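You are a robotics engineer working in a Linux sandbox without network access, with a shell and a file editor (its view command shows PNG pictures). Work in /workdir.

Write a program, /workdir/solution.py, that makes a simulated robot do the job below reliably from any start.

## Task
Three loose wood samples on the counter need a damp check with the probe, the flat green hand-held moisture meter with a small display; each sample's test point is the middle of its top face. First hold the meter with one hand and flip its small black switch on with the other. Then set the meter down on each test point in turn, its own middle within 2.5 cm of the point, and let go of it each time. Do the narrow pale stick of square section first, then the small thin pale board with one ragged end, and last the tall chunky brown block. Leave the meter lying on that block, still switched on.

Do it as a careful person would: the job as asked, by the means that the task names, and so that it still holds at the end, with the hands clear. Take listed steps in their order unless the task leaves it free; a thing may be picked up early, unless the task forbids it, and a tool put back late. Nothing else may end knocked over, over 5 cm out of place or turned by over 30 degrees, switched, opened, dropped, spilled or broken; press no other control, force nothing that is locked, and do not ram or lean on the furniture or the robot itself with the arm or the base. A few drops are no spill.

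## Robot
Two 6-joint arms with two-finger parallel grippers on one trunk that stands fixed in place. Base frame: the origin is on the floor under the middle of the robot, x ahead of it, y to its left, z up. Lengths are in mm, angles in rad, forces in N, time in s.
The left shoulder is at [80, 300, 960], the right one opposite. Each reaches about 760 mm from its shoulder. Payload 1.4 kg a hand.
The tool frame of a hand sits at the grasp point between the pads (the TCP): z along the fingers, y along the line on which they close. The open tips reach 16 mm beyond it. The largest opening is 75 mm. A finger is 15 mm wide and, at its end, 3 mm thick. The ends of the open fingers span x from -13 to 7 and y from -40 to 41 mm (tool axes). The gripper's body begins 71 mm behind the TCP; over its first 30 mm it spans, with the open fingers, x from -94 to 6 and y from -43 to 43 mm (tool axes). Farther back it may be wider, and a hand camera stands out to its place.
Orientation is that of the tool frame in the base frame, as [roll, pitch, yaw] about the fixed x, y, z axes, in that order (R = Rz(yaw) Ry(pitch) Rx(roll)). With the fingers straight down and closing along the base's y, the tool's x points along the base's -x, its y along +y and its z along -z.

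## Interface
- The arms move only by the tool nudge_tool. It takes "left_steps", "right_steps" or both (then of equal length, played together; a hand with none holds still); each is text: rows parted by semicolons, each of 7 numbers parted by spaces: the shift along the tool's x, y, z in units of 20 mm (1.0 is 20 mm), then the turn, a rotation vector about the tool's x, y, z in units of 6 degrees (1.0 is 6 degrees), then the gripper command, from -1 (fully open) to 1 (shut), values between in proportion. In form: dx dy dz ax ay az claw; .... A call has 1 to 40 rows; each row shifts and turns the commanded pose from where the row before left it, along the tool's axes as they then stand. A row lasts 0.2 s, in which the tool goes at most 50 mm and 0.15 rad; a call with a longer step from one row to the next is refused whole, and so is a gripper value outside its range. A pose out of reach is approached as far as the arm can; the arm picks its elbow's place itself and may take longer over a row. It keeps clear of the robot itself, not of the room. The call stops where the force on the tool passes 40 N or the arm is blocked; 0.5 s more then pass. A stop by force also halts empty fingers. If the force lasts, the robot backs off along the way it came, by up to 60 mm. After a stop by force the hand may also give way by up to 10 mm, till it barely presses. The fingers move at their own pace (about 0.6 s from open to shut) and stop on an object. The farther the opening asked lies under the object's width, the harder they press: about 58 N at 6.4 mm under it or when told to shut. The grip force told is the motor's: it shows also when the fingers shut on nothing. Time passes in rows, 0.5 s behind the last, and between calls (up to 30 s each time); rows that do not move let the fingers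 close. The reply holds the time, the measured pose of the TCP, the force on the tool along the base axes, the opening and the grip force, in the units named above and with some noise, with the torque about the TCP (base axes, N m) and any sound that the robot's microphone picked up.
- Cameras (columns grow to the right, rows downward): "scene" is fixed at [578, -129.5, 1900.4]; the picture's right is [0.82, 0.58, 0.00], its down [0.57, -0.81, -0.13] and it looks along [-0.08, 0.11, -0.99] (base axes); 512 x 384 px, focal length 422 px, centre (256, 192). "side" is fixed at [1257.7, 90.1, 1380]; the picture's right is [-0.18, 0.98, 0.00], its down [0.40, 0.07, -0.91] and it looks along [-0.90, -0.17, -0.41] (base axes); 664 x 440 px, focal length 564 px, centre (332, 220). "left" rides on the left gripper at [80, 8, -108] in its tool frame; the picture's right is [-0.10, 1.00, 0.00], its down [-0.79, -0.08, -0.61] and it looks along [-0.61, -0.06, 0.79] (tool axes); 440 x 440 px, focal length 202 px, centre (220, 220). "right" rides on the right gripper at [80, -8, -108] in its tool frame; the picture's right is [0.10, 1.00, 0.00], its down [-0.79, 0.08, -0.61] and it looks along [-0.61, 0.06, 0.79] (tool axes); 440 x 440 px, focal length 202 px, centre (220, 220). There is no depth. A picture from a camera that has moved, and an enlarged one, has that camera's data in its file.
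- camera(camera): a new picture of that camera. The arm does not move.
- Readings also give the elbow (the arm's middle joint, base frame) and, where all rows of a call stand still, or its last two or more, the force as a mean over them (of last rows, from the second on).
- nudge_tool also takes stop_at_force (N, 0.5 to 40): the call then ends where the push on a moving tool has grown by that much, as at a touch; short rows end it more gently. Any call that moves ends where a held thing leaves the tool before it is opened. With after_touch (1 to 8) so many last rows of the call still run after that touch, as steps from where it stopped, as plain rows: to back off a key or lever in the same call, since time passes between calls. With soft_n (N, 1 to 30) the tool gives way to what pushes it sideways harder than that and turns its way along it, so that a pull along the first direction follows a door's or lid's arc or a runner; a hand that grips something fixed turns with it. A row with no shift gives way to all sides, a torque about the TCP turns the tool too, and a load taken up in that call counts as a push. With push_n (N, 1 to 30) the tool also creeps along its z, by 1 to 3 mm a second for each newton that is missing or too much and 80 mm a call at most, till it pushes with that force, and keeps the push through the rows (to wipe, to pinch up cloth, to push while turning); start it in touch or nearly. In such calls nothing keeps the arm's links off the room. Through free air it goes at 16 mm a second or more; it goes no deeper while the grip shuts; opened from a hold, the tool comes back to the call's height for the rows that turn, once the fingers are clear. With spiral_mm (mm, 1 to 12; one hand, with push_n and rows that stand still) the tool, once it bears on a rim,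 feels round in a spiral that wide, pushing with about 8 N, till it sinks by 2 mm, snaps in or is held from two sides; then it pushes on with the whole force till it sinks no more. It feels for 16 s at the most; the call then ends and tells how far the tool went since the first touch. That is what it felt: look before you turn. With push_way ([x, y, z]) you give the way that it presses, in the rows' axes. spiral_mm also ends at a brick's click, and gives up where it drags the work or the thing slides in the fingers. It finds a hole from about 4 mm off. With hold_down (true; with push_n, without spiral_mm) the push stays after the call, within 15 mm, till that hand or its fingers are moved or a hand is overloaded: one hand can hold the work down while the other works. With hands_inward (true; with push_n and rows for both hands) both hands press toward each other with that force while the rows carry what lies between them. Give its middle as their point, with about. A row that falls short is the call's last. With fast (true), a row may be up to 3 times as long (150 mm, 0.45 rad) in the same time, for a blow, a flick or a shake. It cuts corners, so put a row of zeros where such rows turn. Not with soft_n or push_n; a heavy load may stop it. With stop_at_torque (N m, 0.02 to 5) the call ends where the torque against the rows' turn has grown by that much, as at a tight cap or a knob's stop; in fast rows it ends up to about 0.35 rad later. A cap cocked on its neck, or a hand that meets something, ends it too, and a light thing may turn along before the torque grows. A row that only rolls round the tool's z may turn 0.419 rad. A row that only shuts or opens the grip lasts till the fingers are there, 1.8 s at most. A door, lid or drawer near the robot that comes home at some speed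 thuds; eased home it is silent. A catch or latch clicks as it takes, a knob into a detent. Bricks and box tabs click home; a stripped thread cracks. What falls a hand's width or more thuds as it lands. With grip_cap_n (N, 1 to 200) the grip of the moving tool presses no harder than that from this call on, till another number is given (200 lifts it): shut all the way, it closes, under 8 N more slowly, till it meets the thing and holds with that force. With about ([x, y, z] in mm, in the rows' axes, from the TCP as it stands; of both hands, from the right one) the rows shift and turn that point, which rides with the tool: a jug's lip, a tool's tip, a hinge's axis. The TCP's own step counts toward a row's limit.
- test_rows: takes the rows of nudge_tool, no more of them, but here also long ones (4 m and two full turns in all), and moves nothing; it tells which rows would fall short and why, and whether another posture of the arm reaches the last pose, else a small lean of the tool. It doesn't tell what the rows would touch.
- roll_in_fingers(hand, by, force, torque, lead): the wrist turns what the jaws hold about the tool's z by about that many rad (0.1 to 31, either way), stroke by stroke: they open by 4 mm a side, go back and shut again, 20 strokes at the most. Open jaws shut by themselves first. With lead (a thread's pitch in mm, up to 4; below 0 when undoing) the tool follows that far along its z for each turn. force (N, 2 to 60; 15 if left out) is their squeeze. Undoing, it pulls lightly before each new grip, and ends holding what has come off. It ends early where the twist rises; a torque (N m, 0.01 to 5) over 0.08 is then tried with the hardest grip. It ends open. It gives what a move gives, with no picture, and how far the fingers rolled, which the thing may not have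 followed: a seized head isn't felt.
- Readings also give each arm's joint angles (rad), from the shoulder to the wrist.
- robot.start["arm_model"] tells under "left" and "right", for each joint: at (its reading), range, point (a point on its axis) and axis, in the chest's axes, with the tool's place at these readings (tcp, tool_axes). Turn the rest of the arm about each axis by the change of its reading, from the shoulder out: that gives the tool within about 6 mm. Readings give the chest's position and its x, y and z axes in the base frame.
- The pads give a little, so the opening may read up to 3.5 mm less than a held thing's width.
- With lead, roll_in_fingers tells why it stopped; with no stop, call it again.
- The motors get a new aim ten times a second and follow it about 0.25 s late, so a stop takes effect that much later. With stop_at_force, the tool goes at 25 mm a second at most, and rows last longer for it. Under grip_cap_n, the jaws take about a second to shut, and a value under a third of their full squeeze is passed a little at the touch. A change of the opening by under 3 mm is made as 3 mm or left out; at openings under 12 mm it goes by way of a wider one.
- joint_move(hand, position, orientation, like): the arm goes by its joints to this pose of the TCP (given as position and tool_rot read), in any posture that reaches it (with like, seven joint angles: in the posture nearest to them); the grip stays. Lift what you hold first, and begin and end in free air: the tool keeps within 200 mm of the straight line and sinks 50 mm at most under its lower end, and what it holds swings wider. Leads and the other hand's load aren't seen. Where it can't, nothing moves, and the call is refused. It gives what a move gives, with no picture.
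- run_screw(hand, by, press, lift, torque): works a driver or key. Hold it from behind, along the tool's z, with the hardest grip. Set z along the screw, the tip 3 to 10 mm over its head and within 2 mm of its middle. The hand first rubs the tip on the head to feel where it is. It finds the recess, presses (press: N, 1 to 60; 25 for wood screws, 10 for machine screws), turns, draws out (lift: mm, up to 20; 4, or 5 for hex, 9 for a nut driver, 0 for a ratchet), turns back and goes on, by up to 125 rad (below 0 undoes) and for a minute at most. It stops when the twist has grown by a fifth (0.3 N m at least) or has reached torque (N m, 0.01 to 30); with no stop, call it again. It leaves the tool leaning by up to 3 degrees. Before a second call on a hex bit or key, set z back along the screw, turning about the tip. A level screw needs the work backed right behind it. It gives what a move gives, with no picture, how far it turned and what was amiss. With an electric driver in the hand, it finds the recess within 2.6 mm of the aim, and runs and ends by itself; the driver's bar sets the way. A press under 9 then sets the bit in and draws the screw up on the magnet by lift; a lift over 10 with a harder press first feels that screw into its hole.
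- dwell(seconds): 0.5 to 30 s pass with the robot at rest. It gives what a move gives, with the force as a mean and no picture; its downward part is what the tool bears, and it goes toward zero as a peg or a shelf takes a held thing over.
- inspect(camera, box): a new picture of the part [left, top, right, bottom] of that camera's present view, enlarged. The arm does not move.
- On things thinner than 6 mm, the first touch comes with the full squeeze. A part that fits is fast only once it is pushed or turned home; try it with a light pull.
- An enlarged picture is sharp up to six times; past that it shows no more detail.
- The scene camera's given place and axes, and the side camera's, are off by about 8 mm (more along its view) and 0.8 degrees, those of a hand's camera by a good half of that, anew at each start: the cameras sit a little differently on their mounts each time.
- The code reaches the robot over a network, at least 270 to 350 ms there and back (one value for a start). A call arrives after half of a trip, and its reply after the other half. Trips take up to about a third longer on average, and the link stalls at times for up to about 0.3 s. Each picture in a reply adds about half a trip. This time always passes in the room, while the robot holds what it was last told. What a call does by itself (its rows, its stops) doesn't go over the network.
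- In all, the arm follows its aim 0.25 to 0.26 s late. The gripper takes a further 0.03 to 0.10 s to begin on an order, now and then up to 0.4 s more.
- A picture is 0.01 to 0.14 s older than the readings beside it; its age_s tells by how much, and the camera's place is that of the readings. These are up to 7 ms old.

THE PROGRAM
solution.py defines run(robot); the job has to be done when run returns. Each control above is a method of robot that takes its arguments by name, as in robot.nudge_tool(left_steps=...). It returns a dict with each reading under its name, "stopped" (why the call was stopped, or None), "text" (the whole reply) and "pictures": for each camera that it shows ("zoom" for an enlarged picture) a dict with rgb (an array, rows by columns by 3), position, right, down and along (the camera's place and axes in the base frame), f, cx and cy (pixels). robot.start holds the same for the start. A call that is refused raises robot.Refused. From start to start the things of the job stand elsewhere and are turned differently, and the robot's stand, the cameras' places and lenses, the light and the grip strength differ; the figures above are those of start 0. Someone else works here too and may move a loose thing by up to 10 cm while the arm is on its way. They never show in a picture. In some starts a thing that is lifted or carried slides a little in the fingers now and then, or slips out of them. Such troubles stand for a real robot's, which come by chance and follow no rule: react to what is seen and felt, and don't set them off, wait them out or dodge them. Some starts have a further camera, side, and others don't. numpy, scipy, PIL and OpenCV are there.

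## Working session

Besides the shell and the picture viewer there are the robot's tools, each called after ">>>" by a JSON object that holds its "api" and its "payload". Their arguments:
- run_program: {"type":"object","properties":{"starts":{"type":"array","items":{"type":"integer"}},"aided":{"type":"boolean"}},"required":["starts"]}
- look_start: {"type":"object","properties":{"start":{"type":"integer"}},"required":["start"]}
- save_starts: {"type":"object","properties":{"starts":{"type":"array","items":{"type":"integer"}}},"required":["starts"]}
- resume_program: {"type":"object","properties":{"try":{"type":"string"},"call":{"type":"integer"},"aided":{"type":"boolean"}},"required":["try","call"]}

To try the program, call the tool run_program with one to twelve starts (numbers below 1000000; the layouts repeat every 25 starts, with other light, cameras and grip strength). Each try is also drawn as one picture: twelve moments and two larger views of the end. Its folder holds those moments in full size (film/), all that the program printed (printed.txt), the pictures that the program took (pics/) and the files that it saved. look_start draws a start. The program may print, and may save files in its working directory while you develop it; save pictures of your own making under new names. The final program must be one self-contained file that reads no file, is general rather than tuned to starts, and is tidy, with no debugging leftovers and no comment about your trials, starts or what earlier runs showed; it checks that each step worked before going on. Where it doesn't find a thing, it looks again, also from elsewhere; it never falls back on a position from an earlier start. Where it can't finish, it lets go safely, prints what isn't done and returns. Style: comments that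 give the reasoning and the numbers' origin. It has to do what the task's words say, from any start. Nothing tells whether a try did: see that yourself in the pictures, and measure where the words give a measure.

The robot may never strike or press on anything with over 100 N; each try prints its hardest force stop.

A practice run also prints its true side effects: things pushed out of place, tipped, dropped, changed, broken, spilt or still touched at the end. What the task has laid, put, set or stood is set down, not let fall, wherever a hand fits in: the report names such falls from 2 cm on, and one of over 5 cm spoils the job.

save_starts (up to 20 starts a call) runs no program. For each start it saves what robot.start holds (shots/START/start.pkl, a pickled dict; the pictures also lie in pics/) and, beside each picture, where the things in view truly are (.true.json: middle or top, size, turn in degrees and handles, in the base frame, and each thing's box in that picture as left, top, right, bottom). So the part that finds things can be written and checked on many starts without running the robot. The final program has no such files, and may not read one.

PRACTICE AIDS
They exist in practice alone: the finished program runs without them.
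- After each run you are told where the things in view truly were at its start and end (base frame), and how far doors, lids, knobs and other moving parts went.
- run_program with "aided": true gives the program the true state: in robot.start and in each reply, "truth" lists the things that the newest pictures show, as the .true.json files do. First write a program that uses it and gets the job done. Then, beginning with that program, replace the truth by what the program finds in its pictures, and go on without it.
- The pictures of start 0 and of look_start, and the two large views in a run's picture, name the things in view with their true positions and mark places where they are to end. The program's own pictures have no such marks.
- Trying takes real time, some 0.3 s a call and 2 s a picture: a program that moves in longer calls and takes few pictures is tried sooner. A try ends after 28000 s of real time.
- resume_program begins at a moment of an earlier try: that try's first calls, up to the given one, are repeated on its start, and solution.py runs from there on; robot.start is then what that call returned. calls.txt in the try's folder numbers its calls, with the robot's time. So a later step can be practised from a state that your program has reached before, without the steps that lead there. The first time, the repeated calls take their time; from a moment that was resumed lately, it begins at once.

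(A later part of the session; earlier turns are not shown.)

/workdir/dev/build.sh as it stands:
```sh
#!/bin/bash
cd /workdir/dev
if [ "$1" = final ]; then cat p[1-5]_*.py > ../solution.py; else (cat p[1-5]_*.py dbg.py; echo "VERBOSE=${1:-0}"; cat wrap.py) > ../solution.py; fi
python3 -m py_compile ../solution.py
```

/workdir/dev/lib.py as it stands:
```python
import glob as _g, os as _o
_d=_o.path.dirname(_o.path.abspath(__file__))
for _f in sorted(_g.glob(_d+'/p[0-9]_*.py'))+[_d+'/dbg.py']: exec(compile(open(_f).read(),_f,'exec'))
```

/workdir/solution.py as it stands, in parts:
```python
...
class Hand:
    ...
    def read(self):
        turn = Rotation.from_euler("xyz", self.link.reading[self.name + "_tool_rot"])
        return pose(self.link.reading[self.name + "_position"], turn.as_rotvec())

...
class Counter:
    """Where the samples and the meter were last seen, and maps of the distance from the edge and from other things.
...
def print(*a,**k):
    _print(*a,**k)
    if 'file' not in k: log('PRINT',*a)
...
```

```bash
cd /workdir/dev; OMP_NUM_THREADS=1 timeout 500 python3 mock.py 11 17 1 | cut -c1-220; awk 'length>120' p[1-5]_*.py; ./build.sh final; cd ..; python3 - <<'E'
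import ast,re,collections
s=open('solution.py').read(); t=ast.parse(s)
names=collections.Counter(re.findall(r'[A-Za-z_]\w*',s))
defs=[n.name for n in ast.walk(t) if isinstance(n,(ast.FunctionDef,ast.ClassDef))]+[x.id for n in t.body if isinstance(n,ast.Assign) for tg in n.targets for x in ast.walk(tg) if isinstance(x,ast.Name)]
print('unused:',[d for d in defs if names[d]<2 and d!='run'], len(s.splitlines()),'lines'); print(re.findall(r'open\(|truth|pickle|imwrite',s))
E
```

```text
11 105 10s counter on stick board [the block is not w] [the stick is not w] block [Done: the meter is]
12 82 8s on stick moved block board block [Done: the meter is]
13 146 7s counter [x] on counter stick board SLIP [the arm was stoppe] [the stick is not w] block [Done: the meter is]
14 98 11s on [the block is not w] counter stick board block [Done: the meter is]
15 133 11s [the switch did not] on [the block is not w] stick board [x] block [Done: the meter is]
16 147 13s counter [the board is not w] [the free hand's ca] on stick SLIP [the arm was stoppe] [x] moved board counter moved stick board block [Done: the meter is]
unused: [] 1666 lines
[]
```

>>> {"api": "run_program", "payload": {"starts": [200,201,202,203,204,205,206,207,208,209]}}

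```text
start 200: the program ran to its end; ended at 526 s after 397 calls; force stops 0; side effects: none; picture: runs/025_start200/film.png
truly, at the start (base frame, mm): moisture meter middle [593.0, 59.0, 912.0], turned -90.0 degrees; meter switch middle [548.0, 59.0, 929.0], turned to -0.0 degrees (shut 0.0, open 50.0); pale offcut middle [672.0, 178.0, 919.0], turned -179.0 degrees; rough trim block middle [600.0, -45.0, 909.0], turned -87.0 degrees; oak block middle [628.0, -276.0, 940.0], turned 92.0 degrees; left bar drawer middle [723.0, 280.0, 760.0], slid to 0.0 (shut 0.0, open 360.0); middle bar drawer middle [723.0, -224.0, 760.0], slid to 0.0 (shut 0.0, open 360.0); pen switch middle [780.0, 173.0, 924.0], turned to -0.0 degrees (shut 0.0, open 50.0); voltage pen middle [781.0, 118.0, 910.0], turned -90.0 degrees; staple gun middle [807.0, -173.0, 912.0], turned -90.0 degrees
truly, at the end (base frame, mm): moisture meter middle [635.0, -278.0, 992.0], turned -103.0 degrees; meter switch middle [598.0, -270.0, 1009.0], turned to 50.0 degrees (shut 0.0, open 50.0); pale offcut middle [672.0, 178.0, 919.0], turned -179.0 degrees; rough trim block middle [600.0, -45.0, 909.0], turned -87.0 degrees; oak block middle [628.0, -276.0, 940.0], turned 92.0 degrees
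truly, parts that move: meter switch turns from 0 (shut) to 50 (open) degrees: -0 at the start, -0 to 50 on the way, 50 at the end; left bar drawer slides from 0 (shut) to 360 (open) mm: 0 at the start, 0 to 0 on the way, 0 at the end; middle bar drawer slides from 0 (shut) to 360 (open) mm: 0 at the start, 0 to 0 on the way, 0 at the end; pen switch turns from 0 (shut) to 50 (open) degrees: -0 at the start, -0 to -0 on the way, -0 at the end; battery flap turns from 0 (shut) to 110 (open) degrees: -0 at the start, -0 to -0 on the way, -0 at the end; detector test button slides from 0 (shut) to 3 (open) mm: -0 at the start, -0 to -0 on the way, -0 at the end; staple lever turns from 0 (shut) to 18 (open) degrees: -0 at the start, -0 to -0 on the way, -0 at the end; pack release button turns from 0 (shut) to 18 (open) degrees: -0 at the start, -0 to -0 on the way, -0 at the end
Setback: the meter is not where it was
Done: the meter is on, has lain on the stick and the board, and lies on the block.

start 201: the program ran to its end; ended at 360 s after 261 calls; force stops 0; side effects: none; picture: runs/025_start201/film.png
truly, at the start (base frame, mm): moisture meter middle [549.0, 146.0, 912.0], turned -90.0 degrees; meter switch middle [504.0, 146.0, 929.0], turned to -0.0 degrees (shut 0.0, open 50.0); pale offcut middle [737.0, 292.0, 919.0], turned 123.0 degrees; rough trim block middle [596.0, -76.0, 909.0], turned -71.0 degrees; oak block middle [626.0, -314.0, 940.0], turned 81.0 degrees; left bar drawer middle [723.0, 280.0, 760.0], slid to 0.0 (shut 0.0, open 360.0); middle bar drawer middle [723.0, -224.0, 760.0], slid to 0.0 (shut 0.0, open 360.0); pen switch middle [780.0, 173.0, 924.0], turned to -0.0 degrees (shut 0.0, open 50.0); voltage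 pen middle [781.0, 118.0, 910.0], turned -90.0 degrees; staple gun middle [807.0, -173.0, 912.0], turned -90.0 degrees
truly, at the end (base frame, mm): moisture meter middle [631.0, -315.0, 992.0], turned -91.0 degrees; meter switch middle [592.0, -315.0, 1009.0], turned to 50.0 degrees (shut 0.0, open 50.0); pale offcut middle [737.0, 292.0, 919.0], turned 123.0 degrees; rough trim block middle [596.0, -76.0, 909.0], turned -71.0 degrees; oak block middle [626.0, -314.0, 940.0], turned 81.0 degrees
truly, parts that move: meter switch turns from 0 (shut) to 50 (open) degrees: -0 at the start, -0 to 50 on the way, 50 at the end; left bar drawer slides from 0 (shut) to 360 (open) mm: 0 at the start, 0 to 0 on the way, 0 at the end; middle bar drawer slides from 0 (shut) to 360 (open) mm: 0 at the start, 0 to 0 on the way, 0 at the end; pen switch turns from 0 (shut) to 50 (open) degrees: -0 at the start, -0 to -0 on the way, -0 at the end; battery flap turns from 0 (shut) to 110 (open) degrees: -0 at the start, -0 to -0 on the way, -0 at the end; detector test button slides from 0 (shut) to 3 (open) mm: -0 at the start, -0 to -0 on the way, -0 at the end; pack release button turns from 0 (shut) to 18 (open) degrees: -0 at the start, -0 to -0 on the way, -0 at the end; pack release button turns from 0 (shut) to 18 (open) degrees: -0 at the start, -0 to -0 on the way, -0 at the end
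Done: the meter is on, has lain on the stick and the board, and lies on the block.

start 202: the program ran to its end; ended at 326 s after 257 calls; force stops 0; side effects: none; picture: runs/025_start202/film.png
truly, at the start (base frame, mm): moisture meter middle [562.0, 95.0, 912.0], turned -90.0 degrees; meter switch middle [517.0, 95.0, 929.0], turned to -0.0 degrees (shut 0.0, open 50.0); pale offcut middle [540.0, 285.0, 919.0], turned 152.0 degrees; rough trim block middle [499.0, -55.0, 909.0], turned -38.0 degrees; oak block middle [538.0, -193.0, 940.0], turned -17.0 degrees; middle bar drawer middle [623.0, -274.0, 760.0], slid to 0.0 (shut 0.0, open 360.0); left bar drawer middle [623.0, 230.0, 760.0], slid to 0.0 (shut 0.0, open 360.0); staple gun middle [707.0, -223.0, 912.0], turned -90.0 degrees; pen switch middle [680.0, 123.0, 924.0], turned to -0.0 degrees (shut 0.0, open 50.0); voltage pen middle [681.0, 68.0, 910.0], turned -90.0 degrees
truly, at the end (base frame, mm): moisture meter middle [545.0, -195.0, 992.0], turned -108.0 degrees; meter switch middle [509.0, -183.0, 1009.0], turned to 50.0 degrees (shut 0.0, open 50.0); pale offcut middle [540.0, 285.0, 919.0], turned 152.0 degrees; rough trim block middle [499.0, -55.0, 909.0], turned -38.0 degrees; oak block middle [538.0, -193.0, 940.0], turned -17.0 degrees
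truly, parts that move: meter switch turns from 0 (shut) to 50 (open) degrees: -0 at the start, -0 to 50 on the way, 50 at the end; middle bar drawer slides from 0 (shut) to 360 (open) mm: 0 at the start, 0 to 0 on the way, 0 at the end; left bar drawer slides from 0 (shut) to 360 (open) mm: 0 at the start, 0 to 0 on the way, 0 at the end; pen switch turns from 0 (shut) to 50 (open) degrees: -0 at the start, -0 to -0 on the way, -0 at the end; battery flap turns from 0 (shut) to 110 (open) degrees: -0 at the start, -0 to -0 on the way, -0 at the end; detector test button slides from 0 (shut) to 3 (open) mm: -0 at the start, -0 to -0 on the way, -0 at the end; pack release button turns from 0 (shut) to 18 (open) degrees: -0 at the start, -0 to -0 on the way, -0 at the end; pack release button turns from 0 (shut) to 18 (open) degrees: -0 at the start, -0 to -0 on the way, -0 at the end
Done: the meter is on, has lain on the stick and the board, and lies on the block.

start 203: the program ran to its end; ended at 353 s after 263 calls; force stops 0; side effects: none; picture: runs/025_start203/film.png
truly, at the start (base frame, mm): moisture meter middle [561.0, 19.0, 912.0], turned -90.0 degrees; meter switch middle [516.0, 19.0, 929.0], turned to -0.0 degrees (shut 0.0, open 50.0); pale offcut middle [520.0, 183.0, 919.0], turned 128.0 degrees; rough trim block middle [486.0, -56.0, 909.0], turned 4.0 degrees; oak block middle [505.0, -154.0, 940.0], turned 150.0 degrees; left bar drawer middle [623.0, 280.0, 760.0], slid to 0.0 (shut 0.0, open 360.0); middle bar drawer middle [623.0, -224.0, 760.0], slid to 0.0 (shut 0.0, open 360.0); pen switch middle [680.0, 173.0, 924.0], turned to -0.0 degrees (shut 0.0, open 50.0); voltage pen middle [681.0, 118.0, 910.0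], turned -90.0 degrees; staple gun middle [707.0, -173.0, 912.0], turned -90.0 degrees
truly, at the end (base frame, mm): moisture meter middle [506.0, -156.0, 992.0], turned -113.0 degrees; meter switch middle [470.0, -142.0, 1009.0], turned to 50.0 degrees (shut 0.0, open 50.0); pale offcut middle [520.0, 183.0, 919.0], turned 127.0 degrees; rough trim block middle [486.0, -56.0, 909.0], turned 4.0 degrees; oak block middle [505.0, -154.0, 940.0], turned 150.0 degrees
truly, parts that move: meter switch turns from 0 (shut) to 50 (open) degrees: -0 at the start, -0 to 50 on the way, 50 at the end; left bar drawer slides from 0 (shut) to 360 (open) mm: 0 at the start, 0 to 0 on the way, 0 at the end; middle bar drawer slides from 0 (shut) to 360 (open) mm: 0 at the start, 0 to 0 on the way, 0 at the end; pen switch turns from 0 (shut) to 50 (open) degrees: -0 at the start, -0 to -0 on the way, -0 at the end; battery flap turns from 0 (shut) to 110 (open) degrees: -0 at the start, -0 to -0 on the way, -0 at the end; detector test button slides from 0 (shut) to 3 (open) mm: -0 at the start, -0 to -0 on the way, -0 at the end; staple lever turns from 0 (shut) to 18 (open) degrees: -0 at the start, -0 to -0 on the way, -0 at the end; pack release button turns from 0 (shut) to 18 (open) degrees: -0 at the start, -0 to -0 on the way, -0 at the end
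Done: the meter is on, has lain on the stick and the board, and lies on the block.

start 204: the program ran to its end; ended at 368 s after 262 calls; force stops 0; side effects: none; picture: runs/025_start204/film.png
truly, at the start (base frame, mm): moisture meter middle [606.0, 17.0, 912.0], turned -90.0 degrees; meter switch middle [561.0, 17.0, 929.0], turned to -0.0 degrees (shut 0.0, open 50.0); pale offcut middle [543.0, 199.0, 919.0], turned 113.0 degrees; rough trim block middle [527.0, -140.0, 909.0], turned 81.0 degrees; oak block middle [591.0, -258.0, 940.0], turned 177.0 degrees; middle bar drawer middle [723.0, -324.0, 760.0], slid to 0.0 (shut 0.0, open 360.0); left bar drawer middle [723.0, 181.0, 760.0], slid to 0.0 (shut 0.0, open 360.0); staple gun middle [807.0, -273.0, 912.0], turned -90.0 degrees; nine volt battery middle [790.0, -107.0, 908.0], turned -90.0 degrees; pen switch middle [780.0, 73.0, 924.0], turned to -0.0 degrees (shut 0.0, open 50.0)
truly, at the end (base frame, mm): moisture meter middle [594.0, -264.0, 992.0], turned -113.0 degrees; meter switch middle [559.0, -249.0, 1009.0], turned to 50.0 degrees (shut 0.0, open 50.0); pale offcut middle [543.0, 199.0, 919.0], turned 113.0 degrees; rough trim block middle [527.0, -140.0, 909.0], turned 81.0 degrees; oak block middle [591.0, -258.0, 940.0], turned 177.0 degrees
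truly, parts that move: meter switch turns from 0 (shut) to 50 (open) degrees: -0 at the start, -0 to 50 on the way, 50 at the end; middle bar drawer slides from 0 (shut) to 360 (open) mm: 0 at the start, 0 to 0 on the way, 0 at the end; left bar drawer slides from 0 (shut) to 360 (open) mm: 0 at the start, 0 to 0 on the way, 0 at the end; pen switch turns from 0 (shut) to 50 (open) degrees: -0 at the start, -0 to -0 on the way, -0 at the end; battery flap turns from 0 (shut) to 110 (open) degrees: -0 at the start, -0 to -0 on the way, -0 at the end; pack release button turns from 0 (shut) to 18 (open) degrees: -0 at the start, -0 to -0 on the way, -0 at the end; staple lever turns from 0 (shut) to 18 (open) degrees: -0 at the start, -0 to -0 on the way, -0 at the end; detector test button slides from 0 (shut) to 3 (open) mm: -0 at the start, -0 to -0 on the way, -0 at the end
Done: the meter is on, has lain on the stick and the board, and lies on the block.

start 205: the program ran to its end; ended at 364 s after 273 calls; force stops 0; side effects: none; picture: runs/025_start205/film.png
truly, at the start (base frame, mm): moisture meter middle [558.0, 208.0, 912.0], turned -90.0 degrees; meter switch middle [513.0, 208.0, 929.0], turned to -0.0 degrees (shut 0.0, open 50.0); pale offcut middle [580.0, 404.0, 919.0], turned -38.0 degrees; rough trim block middle [486.0, -38.0, 909.0], turned 158.0 degrees; oak block middle [504.0, -170.0, 940.0], turned -18.0 degrees; left bar drawer middle [623.0, 331.0, 760.0], slid to 0.0 (shut 0.0, open 360.0); middle bar drawer middle [623.0, -174.0, 760.0], slid to 0.0 (shut 0.0, open 360.0); pen switch middle [680.0, 223.0, 924.0], turned to -0.0 degrees (shut 0.0, open 50.0); voltage pen middle [681.0, 168.0, 910.0],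 turned -90.0 degrees; staple gun middle [707.0, -123.0, 912.0], turned -90.0 degrees
truly, at the end (base frame, mm): moisture meter middle [506.0, -171.0, 992.0], turned -100.0 degrees; meter switch middle [468.0, -164.0, 1009.0], turned to 50.0 degrees (shut 0.0, open 50.0); pale offcut middle [580.0, 404.0, 919.0], turned -38.0 degrees; rough trim block middle [486.0, -38.0, 909.0], turned 158.0 degrees; oak block middle [504.0, -170.0, 940.0], turned -18.0 degrees; pen switch middle [680.0, 223.0, 924.0], turned to -0.0 degrees (shut 0.0, open 50.0)
truly, parts that move: meter switch turns from 0 (shut) to 50 (open) degrees: -0 at the start, -0 to 50 on the way, 50 at the end; left bar drawer slides from 0 (shut) to 360 (open) mm: 0 at the start, 0 to 0 on the way, 0 at the end; middle bar drawer slides from 0 (shut) to 360 (open) mm: 0 at the start, 0 to 0 on the way, 0 at the end; pen switch turns from 0 (shut) to 50 (open) degrees: -0 at the start, -0 to -0 on the way, -0 at the end; battery flap turns from 0 (shut) to 110 (open) degrees: -0 at the start, -0 to -0 on the way, -0 at the end; detector test button slides from 0 (shut) to 3 (open) mm: -0 at the start, -0 to -0 on the way, -0 at the end; pack release button turns from 0 (shut) to 18 (open) degrees: -0 at the start, -0 to -0 on the way, -0 at the end; pack release button turns from 0 (shut) to 18 (open) degrees: -0 at the start, -0 to -0 on the way, -0 at the end
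Setback: the meter is not where it was
Done: the meter is on, has lain on the stick and the board, and lies on the block.

start 206: the program ran to its end; ended at 542 s after 369 calls; force stops 0; side effects: none; picture: runs/025_start206/film.png
truly, at the start (base frame, mm): moisture meter middle [484.0, 156.0, 912.0], turned -90.0 degrees; meter switch middle [439.0, 156.0, 929.0], turned to -0.0 degrees (shut 0.0, open 50.0); pale offcut middle [482.0, 377.0, 919.0], turned 9.0 degrees; rough trim block middle [440.0, 32.0, 909.0], turned -2.0 degrees; oak block middle [536.0, -72.0, 940.0], turned -4.0 degrees; left bar drawer middle [623.0, 331.0, 760.0], slid to 0.0 (shut 0.0, open 360.0); middle bar drawer middle [623.0, -174.0, 760.0], slid to 0.0 (shut 0.0, open 360.0); pen switch middle [680.0, 223.0, 924.0], turned to -0.0 degrees (shut 0.0, open 50.0); voltage pen middle [681.0, 168.0, 910.0], turned -90.0 degrees; staple gun middle [707.0, -123.0, 912.0], turned -90.0 degrees
truly, at the end (base frame, mm): moisture meter middle [542.0, -69.0, 992.0], turned -72.0 degrees; meter switch middle [505.0, -80.0, 1009.0], turned to 50.0 degrees (shut 0.0, open 50.0); pale offcut middle [482.0, 377.0, 919.0], turned 9.0 degrees; rough trim block middle [440.0, 32.0, 909.0], turned -2.0 degrees; oak block middle [536.0, -72.0, 940.0], turned -4.0 degrees
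truly, parts that move: meter switch turns from 0 (shut) to 50 (open) degrees: -0 at the start, -0 to 50 on the way, 50 at the end; left bar drawer slides from 0 (shut) to 360 (open) mm: 0 at the start, 0 to 0 on the way, 0 at the end; middle bar drawer slides from 0 (shut) to 360 (open) mm: 0 at the start, 0 to 0 on the way, 0 at the end; pen switch turns from 0 (shut) to 50 (open) degrees: -0 at the start, -0 to -0 on the way, -0 at the end; battery flap turns from 0 (shut) to 110 (open) degrees: -0 at the start, -0 to -0 on the way, -0 at the end; detector test button slides from 0 (shut) to 3 (open) mm: -0 at the start, -0 to -0 on the way, -0 at the end; pack release button turns from 0 (shut) to 18 (open) degrees: -0 at the start, -0 to -0 on the way, -0 at the end; staple lever turns from 0 (shut) to 18 (open) degrees: -0 at the start, -0 to -0 on the way, -0 at the end
Setback: the meter is not where it was
Setback: the meter is not where it was
Setback: the meter is not where it was
Done: the meter is on, has lain on the stick and the board, and lies on the block.

start 207: the program ran to its end; ended at 280 s after 212 calls; force stops 0; side effects: none; picture: runs/025_start207/film.png
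truly, at the start (base frame, mm): moisture meter middle [479.0, 176.0, 912.0], turned -90.0 degrees; meter switch middle [434.0, 176.0, 929.0], turned to -0.0 degrees (shut 0.0, open 50.0); pale offcut middle [516.0, 332.0, 919.0], turned -84.0 degrees; rough trim block middle [518.0, 46.0, 909.0], turned 56.0 degrees; oak block middle [538.0, -289.0, 940.0], turned 66.0 degrees; middle bar drawer middle [573.0, -224.0, 760.0], slid to 0.0 (shut 0.0, open 360.0); left bar drawer middle [573.0, 280.0, 760.0], slid to 0.0 (shut 0.0, open 360.0); pen switch middle [630.0, 173.0, 924.0], turned to -0.0 degrees (shut 0.0, open 50.0); voltage pen middle [631.0, 118.0, 910.0], turned -90.0 degrees; staple gun middle [657.0, -173.0, 912.0], turned -90.0 degrees; nine volt battery middle [640.0, -7.0, 908.0], turned -90.0 degrees; battery flap middle [695.0, 100.0, 935.0], turned to -0.0 degrees (shut 0.0, open 110.0); staple lever middle [721.0, -178.0, 912.0], turned to -0.0 degrees (shut 0.0, open 18.0); pack release button middle [729.0, 315.0, 911.0], turned to -0.0 degrees (shut 0.0, open 18.0)
truly, at the end (base frame, mm): moisture meter middle [546.0, -288.0, 992.0], turned -78.0 degrees; meter switch middle [508.0, -296.0, 1009.0], turned to 50.0 degrees (shut 0.0, open 50.0); pale offcut middle [516.0, 332.0, 919.0], turned -84.0 degrees; rough trim block middle [518.0, 46.0, 909.0], turned 56.0 degrees; oak block middle [538.0, -289.0, 940.0], turned 66.0 degrees; pen switch middle [630.0, 173.0, 924.0], turned to -0.0 degrees (shut 0.0, open 50.0); left bar drawer middle [573.0, 280.0, 760.0], slid to 0.0 (shut 0.0, open 360.0)
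truly, parts that move: meter switch turns from 0 (shut) to 50 (open) degrees: -0 at the start, -0 to 50 on the way, 50 at the end; middle bar drawer slides from 0 (shut) to 360 (open) mm: 0 at the start, 0 to 0 on the way, 0 at the end; left bar drawer slides from 0 (shut) to 360 (open) mm: 0 at the start, 0 to 0 on the way, 0 at the end; pen switch turns from 0 (shut) to 50 (open) degrees: -0 at the start, -0 to -0 on the way, -0 at the end; battery flap turns from 0 (shut) to 110 (open) degrees: -0 at the start, -0 to -0 on the way, -0 at the end; staple lever turns from 0 (shut) to 18 (open) degrees: -0 at the start, -0 to -0 on the way, -0 at the end; pack release button turns from 0 (shut) to 18 (open) degrees: -0 at the start, -0 to -0 on the way, -0 at the end; detector test button slides from 0 (shut) to 3 (open) mm: -0 at the start, -0 to -0 on the way, -0 at the end
Done: the meter is on, has lain on the stick and the board, and lies on the block.

start 208: the program ran to its end; ended at 284 s after 205 calls; force stops 0; side effects: none; picture: runs/025_start208/film.png
truly, at the start (base frame, mm): moisture meter middle [547.0, 120.0, 912.0], turned -90.0 degrees; meter switch middle [502.0, 120.0, 929.0], turned to -0.0 degrees (shut 0.0, open 50.0); pale offcut middle [486.0, 380.0, 919.0], turned -61.0 degrees; rough trim block middle [430.0, -3.0, 909.0], turned -66.0 degrees; oak block middle [553.0, -67.0, 940.0], turned 46.0 degrees; left bar drawer middle [623.0, 331.0, 760.0], slid to 0.0 (shut 0.0, open 360.0); middle bar drawer middle [623.0, -174.0, 760.0], slid to 0.0 (shut 0.0, open 360.0); pen switch middle [680.0, 223.0, 924.0], turned to -0.0 degrees (shut 0.0, open 50.0); voltage pen middle [681.0, 168.0, 910.0], turned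 -90.0 degrees; staple gun middle [707.0, -123.0, 912.0], turned -90.0 degrees
truly, at the end (base frame, mm): moisture meter middle [555.0, -73.0, 992.0], turned -75.0 degrees; meter switch middle [517.0, -84.0, 1009.0], turned to 50.0 degrees (shut 0.0, open 50.0); pale offcut middle [486.0, 380.0, 919.0], turned -61.0 degrees; rough trim block middle [430.0, -3.0, 909.0], turned -66.0 degrees; oak block middle [553.0, -67.0, 940.0], turned 46.0 degrees
truly, parts that move: meter switch turns from 0 (shut) to 50 (open) degrees: -0 at the start, -0 to 50 on the way, 50 at the end; left bar drawer slides from 0 (shut) to 360 (open) mm: 0 at the start, 0 to 0 on the way, 0 at the end; middle bar drawer slides from 0 (shut) to 360 (open) mm: 0 at the start, 0 to 0 on the way, 0 at the end; pen switch turns from 0 (shut) to 50 (open) degrees: -0 at the start, -0 to -0 on the way, -0 at the end; battery flap turns from 0 (shut) to 110 (open) degrees: -0 at the start, -0 to -0 on the way, -0 at the end; detector test button slides from 0 (shut) to 3 (open) mm: -0 at the start, -0 to -0 on the way, -0 at the end; pack release button turns from 0 (shut) to 18 (open) degrees: -0 at the start, -0 to -0 on the way, -0 at the end; staple lever turns from 0 (shut) to 18 (open) degrees: -0 at the start, -0 to -0 on the way, -0 at the end
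Done: the meter is on, has lain on the stick and the board, and lies on the block.

start 209: the program ran to its end; ended at 354 s after 262 calls; force stops 0; side effects: none; picture: runs/025_start209/film.png
truly, at the start (base frame, mm): moisture meter middle [566.0, 94.0, 912.0], turned -90.0 degrees; meter switch middle [521.0, 94.0, 929.0], turned to -0.0 degrees (shut 0.0, open 50.0); pale offcut middle [461.0, 221.0, 919.0], turned 95.0 degrees; rough trim block middle [586.0, -85.0, 909.0], turned 155.0 degrees; oak block middle [604.0, -288.0, 940.0], turned -112.0 degrees; middle bar drawer middle [623.0, -274.0, 760.0], slid to 0.0 (shut 0.0, open 360.0); left bar drawer middle [623.0, 230.0, 760.0], slid to 0.0 (shut 0.0, open 360.0); staple gun middle [707.0, -223.0, 912.0], turned -90.0 degrees; pen switch middle [680.0, 123.0, 924.0], turned to -0.0 degrees (shut 0.0, open 50.0); voltage pen middle [681.0, 68.0, 910.0], turned -90.0 degrees
truly, at the end (base frame, mm): moisture meter middle [608.0, -288.0, 992.0], turned -84.0 degrees; meter switch middle [569.0, -292.0, 1009.0], turned to 50.0 degrees (shut 0.0, open 50.0); pale offcut middle [462.0, 221.0, 919.0], turned 95.0 degrees; rough trim block middle [586.0, -85.0, 909.0], turned 155.0 degrees; oak block middle [604.0, -288.0, 940.0], turned -112.0 degrees
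truly, parts that move: meter switch turns from 0 (shut) to 50 (open) degrees: -0 at the start, -0 to 50 on the way, 50 at the end; middle bar drawer slides from 0 (shut) to 360 (open) mm: 0 at the start, 0 to 0 on the way, 0 at the end; left bar drawer slides from 0 (shut) to 360 (open) mm: 0 at the start, 0 to 0 on the way, 0 at the end; pen switch turns from 0 (shut) to 50 (open) degrees: -0 at the start, -0 to -0 on the way, -0 at the end; battery flap turns from 0 (shut) to 110 (open) degrees: -0 at the start, -0 to -0 on the way, -0 at the end; detector test button slides from 0 (shut) to 3 (open) mm: -0 at the start, -0 to -0 on the way, -0 at the end; pack release button turns from 0 (shut) to 18 (open) degrees: -0 at the start, -0 to -0 on the way, -0 at the end; staple lever turns from 0 (shut) to 18 (open) degrees: -0 at the start, -0 to -0 on the way, -0 at the end
Done: the meter is on, has lain on the stick and the board, and lies on the block.
```

```bash
cd /workdir/dev; cp ../solution.py old/final_025.py; cat pm.py; ls ../runs/025_start206 ../runs/025_start206/pics | head -24; sed -n 8,16p ../runs/025_start206/calls.txt | cut -c1-160; cat ../runs/025_start206/pics/$(ls ../runs/025_start206/pics | grep json | sed -n 9p) | cut -c1-500
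```

```text
import sys,glob,cv2,json,numpy as np
# montage of a run's own pictures: pm.py RUN first last cols w [filter]
run,a,b,cols,w=sys.argv[1],int(sys.argv[2]),int(sys.argv[3]),int(sys.argv[4]),int(sys.argv[5]); ims=[]
for f in sorted(glob.glob(f'/workdir/runs/{run}/pics/*.png'),key=lambda f:int(f.split('/')[-1].split('_')[0])):
    n=int(f.split('/')[-1].split('_')[0])
    if a<=n<=b:
        im=cv2.imread(f); hand=im.shape[0]==im.shape[1]
        if len(sys.argv)>6 and (sys.argv[6]=='hand')!=hand: continue
        im=cv2.resize(im,(w,w),interpolation=cv2.INTER_AREA); cv2.putText(im,f.split('/')[-1][:-4],(4,16),0,.5,(255,0,255),2); ims.append(im)
while len(ims)%cols: ims.append(0*ims[0])
cv2.imwrite('t.png',np.vstack([np.hstack(ims[i:i+cols]) for i in range(0,len(ims),cols)]))
../runs/025_start206:
calls.txt
film
film.png
pics
printed.txt
solution.py

../runs/025_start206/pics:
000_left.json
000_left.png
000_right.json
000_right.png
000_scene.json
000_scene.png
000_side.json
000_side.png
003_zoom.json
003_zoom.png
007_zoom.json
007_zoom.png
011_scene.json
011_scene.png
012_zoom.json
8 14.4 s nudge_tool
9 14.8 s camera
10 15.9 s inspect
11 17.3 s inspect
12 18.6 s inspect
13 21.4 s nudge_tool
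14 21.9 s camera
15 22.4 s inspect
16 25.8 s nudge_tool
{"position": [412.1, 199.5, 1926.3], "right": [-0.7384, 0.6743, 0.0], "down": [0.6694, 0.7331, -0.1199], "along": [-0.0808, -0.0885, -0.9928], "f": 1843.5, "cx": 497.1, "cy": 169.7, "age_s": 0.028}
```

```bash
cd /workdir; cmp solution.py dev/old/final_025.py && echo same; ls runs | tail -12; ls runs/025_start206; cat runs/025_start206/printed.txt | head -40; cat dev/pm.py; cat dev/t_wb.py | head -30
```

```text
same
024_start169
024_start170
025_start200
025_start201
025_start202
025_start203
025_start204
025_start205
025_start206
025_start207
025_start208
025_start209
calls.txt
film
film.png
pics
printed.txt
solution.py
Setback: the meter is not where it was
Setback: the meter is not where it was
Setback: the meter is not where it was
Done: the meter is on, has lain on the stick and the board, and lies on the block.
import sys,glob,cv2,json,numpy as np
# montage of a run's own pictures: pm.py RUN first last cols w [filter]
run,a,b,cols,w=sys.argv[1],int(sys.argv[2]),int(sys.argv[3]),int(sys.argv[4]),int(sys.argv[5]); ims=[]
for f in sorted(glob.glob(f'/workdir/runs/{run}/pics/*.png'),key=lambda f:int(f.split('/')[-1].split('_')[0])):
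    n=int(f.split('/')[-1].split('_')[0])
    if a<=n<=b:
        im=cv2.imread(f); hand=im.shape[0]==im.shape[1]
        if len(sys.argv)>6 and (sys.argv[6]=='hand')!=hand: continue
        im=cv2.resize(im,(w,w),interpolation=cv2.INTER_AREA); cv2.putText(im,f.split('/')[-1][:-4],(4,16),0,.5,(255,0,255),2); ims.append(im)
while len(ims)%cols: ims.append(0*ims[0])
cv2.imwrite('t.png',np.vstack([np.hstack(ims[i:i+cols]) for i in range(0,len(ims),cols)]))
from lib import *
import json
def pic(f):
    j=json.load(open(f[:-4]+'.json')); j['rgb']=cv2.imread(f)[:,:,::-1].copy(); return j
if __name__=='__main__':
  rows=[]
  for d in sorted(glob.glob('/workdir/runs/0[12][04589]_start*')):
    fs=sorted(glob.glob(d+'/pics/*_scene.png'))[1:]
    if not fs: continue
    pk=[]
    for f in fs[:12]:
        v=View(pic(f)); g,_=from_above(v,np.maximum(v.green,0),945,0,MAP_SHAPE); pk.append(cv2.GaussianBlur(g,(0,0),10).max())
    tone=from_above(v,v.tone,900,0,(140,400))[0].reshape(-1,3); c=np.median(tone[tone[:,0]-tone[:,2]>.15],0)
    rows.append((c[0]-c[1],c[1]-c[2],np.exp(c[1])-20,np.median(pk),min(pk),d[-12:]))
  for r in sorted(rows): print('r-g %.3f g-b %.3f g %.0f peak %.3f min %.3f %s'%r)
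```

```bash
cd /workdir; cat runs/025_start206/calls.txt | cut -c1-150 | head -230 | awk '{print}' | cut -c1-110 | sed -n '1,230p' | grep -n -i -E "camera|inspect" | wc -l; ls runs/025_start206/pics | grep png | tr '\n' ' '; sed -n '1,12p' runs/025_start206/calls.txt | cut -c1-200; wc -l runs/025_start206/calls.txt
```

```text
124
000_left.png 000_right.png 000_scene.png 000_side.png 003_zoom.png 007_zoom.png 011_scene.png 012_zoom.png 013_zoom.png 014_zoom.png 017_left.png 018_zoom.png 020_scene.png 021_scene.png 024_zoom.png 025_zoom.png 026_zoom.png 027_zoom.png 030_zoom.png 032_zoom.png 034_zoom.png 037_zoom.png 039_zoom.png 042_zoom.png 044_zoom.png 048_zoom.png 049_zoom.png 050_zoom.png 052_zoom.png 053_zoom.png 057_zoom.png 061_zoom.png 063_zoom.png 067_zoom.png 069_zoom.png 071_zoom.png 074_zoom.png 076_zoom.png 083_zoom.png 088_zoom.png 089_zoom.png 090_zoom.png 093_zoom.png 094_zoom.png 095_zoom.png 096_zoom.png 097_zoom.png 099_zoom.png 100_zoom.png 101_zoom.png 103_zoom.png 104_zoom.png 106_zoom.png 107_zoom.png 121_scene.png 122_zoom.png 123_zoom.png 124_zoom.png 125_zoom.png 126_scene.png 128_zoom.png 129_zoom.png 130_zoom.png 133_zoom.png 136_zoom.png 138_zoom.png 140_zoom.png 143_zoom.png 145_zoom.png 146_zoom.png 147_zoom.png 148_zoom.png 151_zoom.png 152_zoom.png 153_zoom.png 154_zoom.png 155_zoom.png 157_zoom.png 158_zoom.png 159_zoom.png 160_zoom.png 161_zoom.png 164_zoom.png 165_zoom.png 182_scene.png 183_zoom.png 184_zoom.png 185_zoom.png 186_zoom.png 187_zoom.png 189_left.png 190_zoom.png 191_zoom.png 193_scene.png 194_zoom.png 195_scene.png 197_zoom.png 198_zoom.png 199_zoom.png 201_zoom.png 204_zoom.png 206_zoom.png 208_zoom.png 212_zoom.png 214_zoom.png 215_zoom.png 217_zoom.png 218_zoom.png 220_zoom.png 221_zoom.png 222_zoom.png 223_zoom.png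 224_zoom.png 226_zoom.png 227_zoom.png 228_zoom.png 229_zoom.png 230_zoom.png 236_zoom.png 237_zoom.png 248_scene.png 249_zoom.png 250_zoom.png 251_zoom.png 253_left.png 254_zoom.png 256_left.png 257_zoom.png 261_right.png 262_zoom.png 264_scene.png 265_scene.png 267_zoom.png 271_scene.png 272_zoom.png 273_zoom.png 274_zoom.png 276_left.png 277_zoom.png 279_left.png 280_zoom.png 284_right.png 285_zoom.png 287_scene.png 288_scene.png 290_zoom.png 293_scene.png 294_zoom.png 295_zoom.png 296_zoom.png 298_left.png 299_zoom.png 301_left.png 302_zoom.png 305_right.png 306_zoom.png 309_scene.png 310_scene.png 312_zoom.png 315_scene.png 316_zoom.png 317_zoom.png 318_zoom.png 320_left.png 321_zoom.png 323_left.png 324_zoom.png 327_right.png 328_zoom.png 331_right.png 332_zoom.png 334_scene.png 335_scene.png 337_zoom.png 338_zoom.png 339_zoom.png 341_zoom.png 343_zoom.png 346_zoom.png 348_zoom.png 351_zoom.png 354_zoom.png 355_zoom.png 356_zoom.png 357_zoom.png 359_zoom.png 360_zoom.png 361_zoom.png 362_zoom.png 363_zoom.png 365_zoom.png 366_zoom.png 367_zoom.png 368_zoom.png 369_zoom.png 372_zoom.png 374_zoom.png 386_scene.png 387_zoom.png 388_zoom.png 389_zoom.png 391_left.png 392_zoom.png 394_left.png 395_zoom.png 398_right.png 399_zoom.png 401_right.png 402_zoom.png 405_scene.png 406_scene.png 1 1.7 s nudge_tool
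2 3.6 s nudge_tool
3 3.9 s inspect
4 6.2 s nudge_tool
5 8.2 s nudge_tool
6 8.5 s inspect
7 11.6 s nudge_tool
8 14.4 s nudge_tool
9 14.8 s camera
10 15.9 s inspect
11 17.3 s inspect
12 18.6 s inspect
369 runs/025_start206/calls.txt
```

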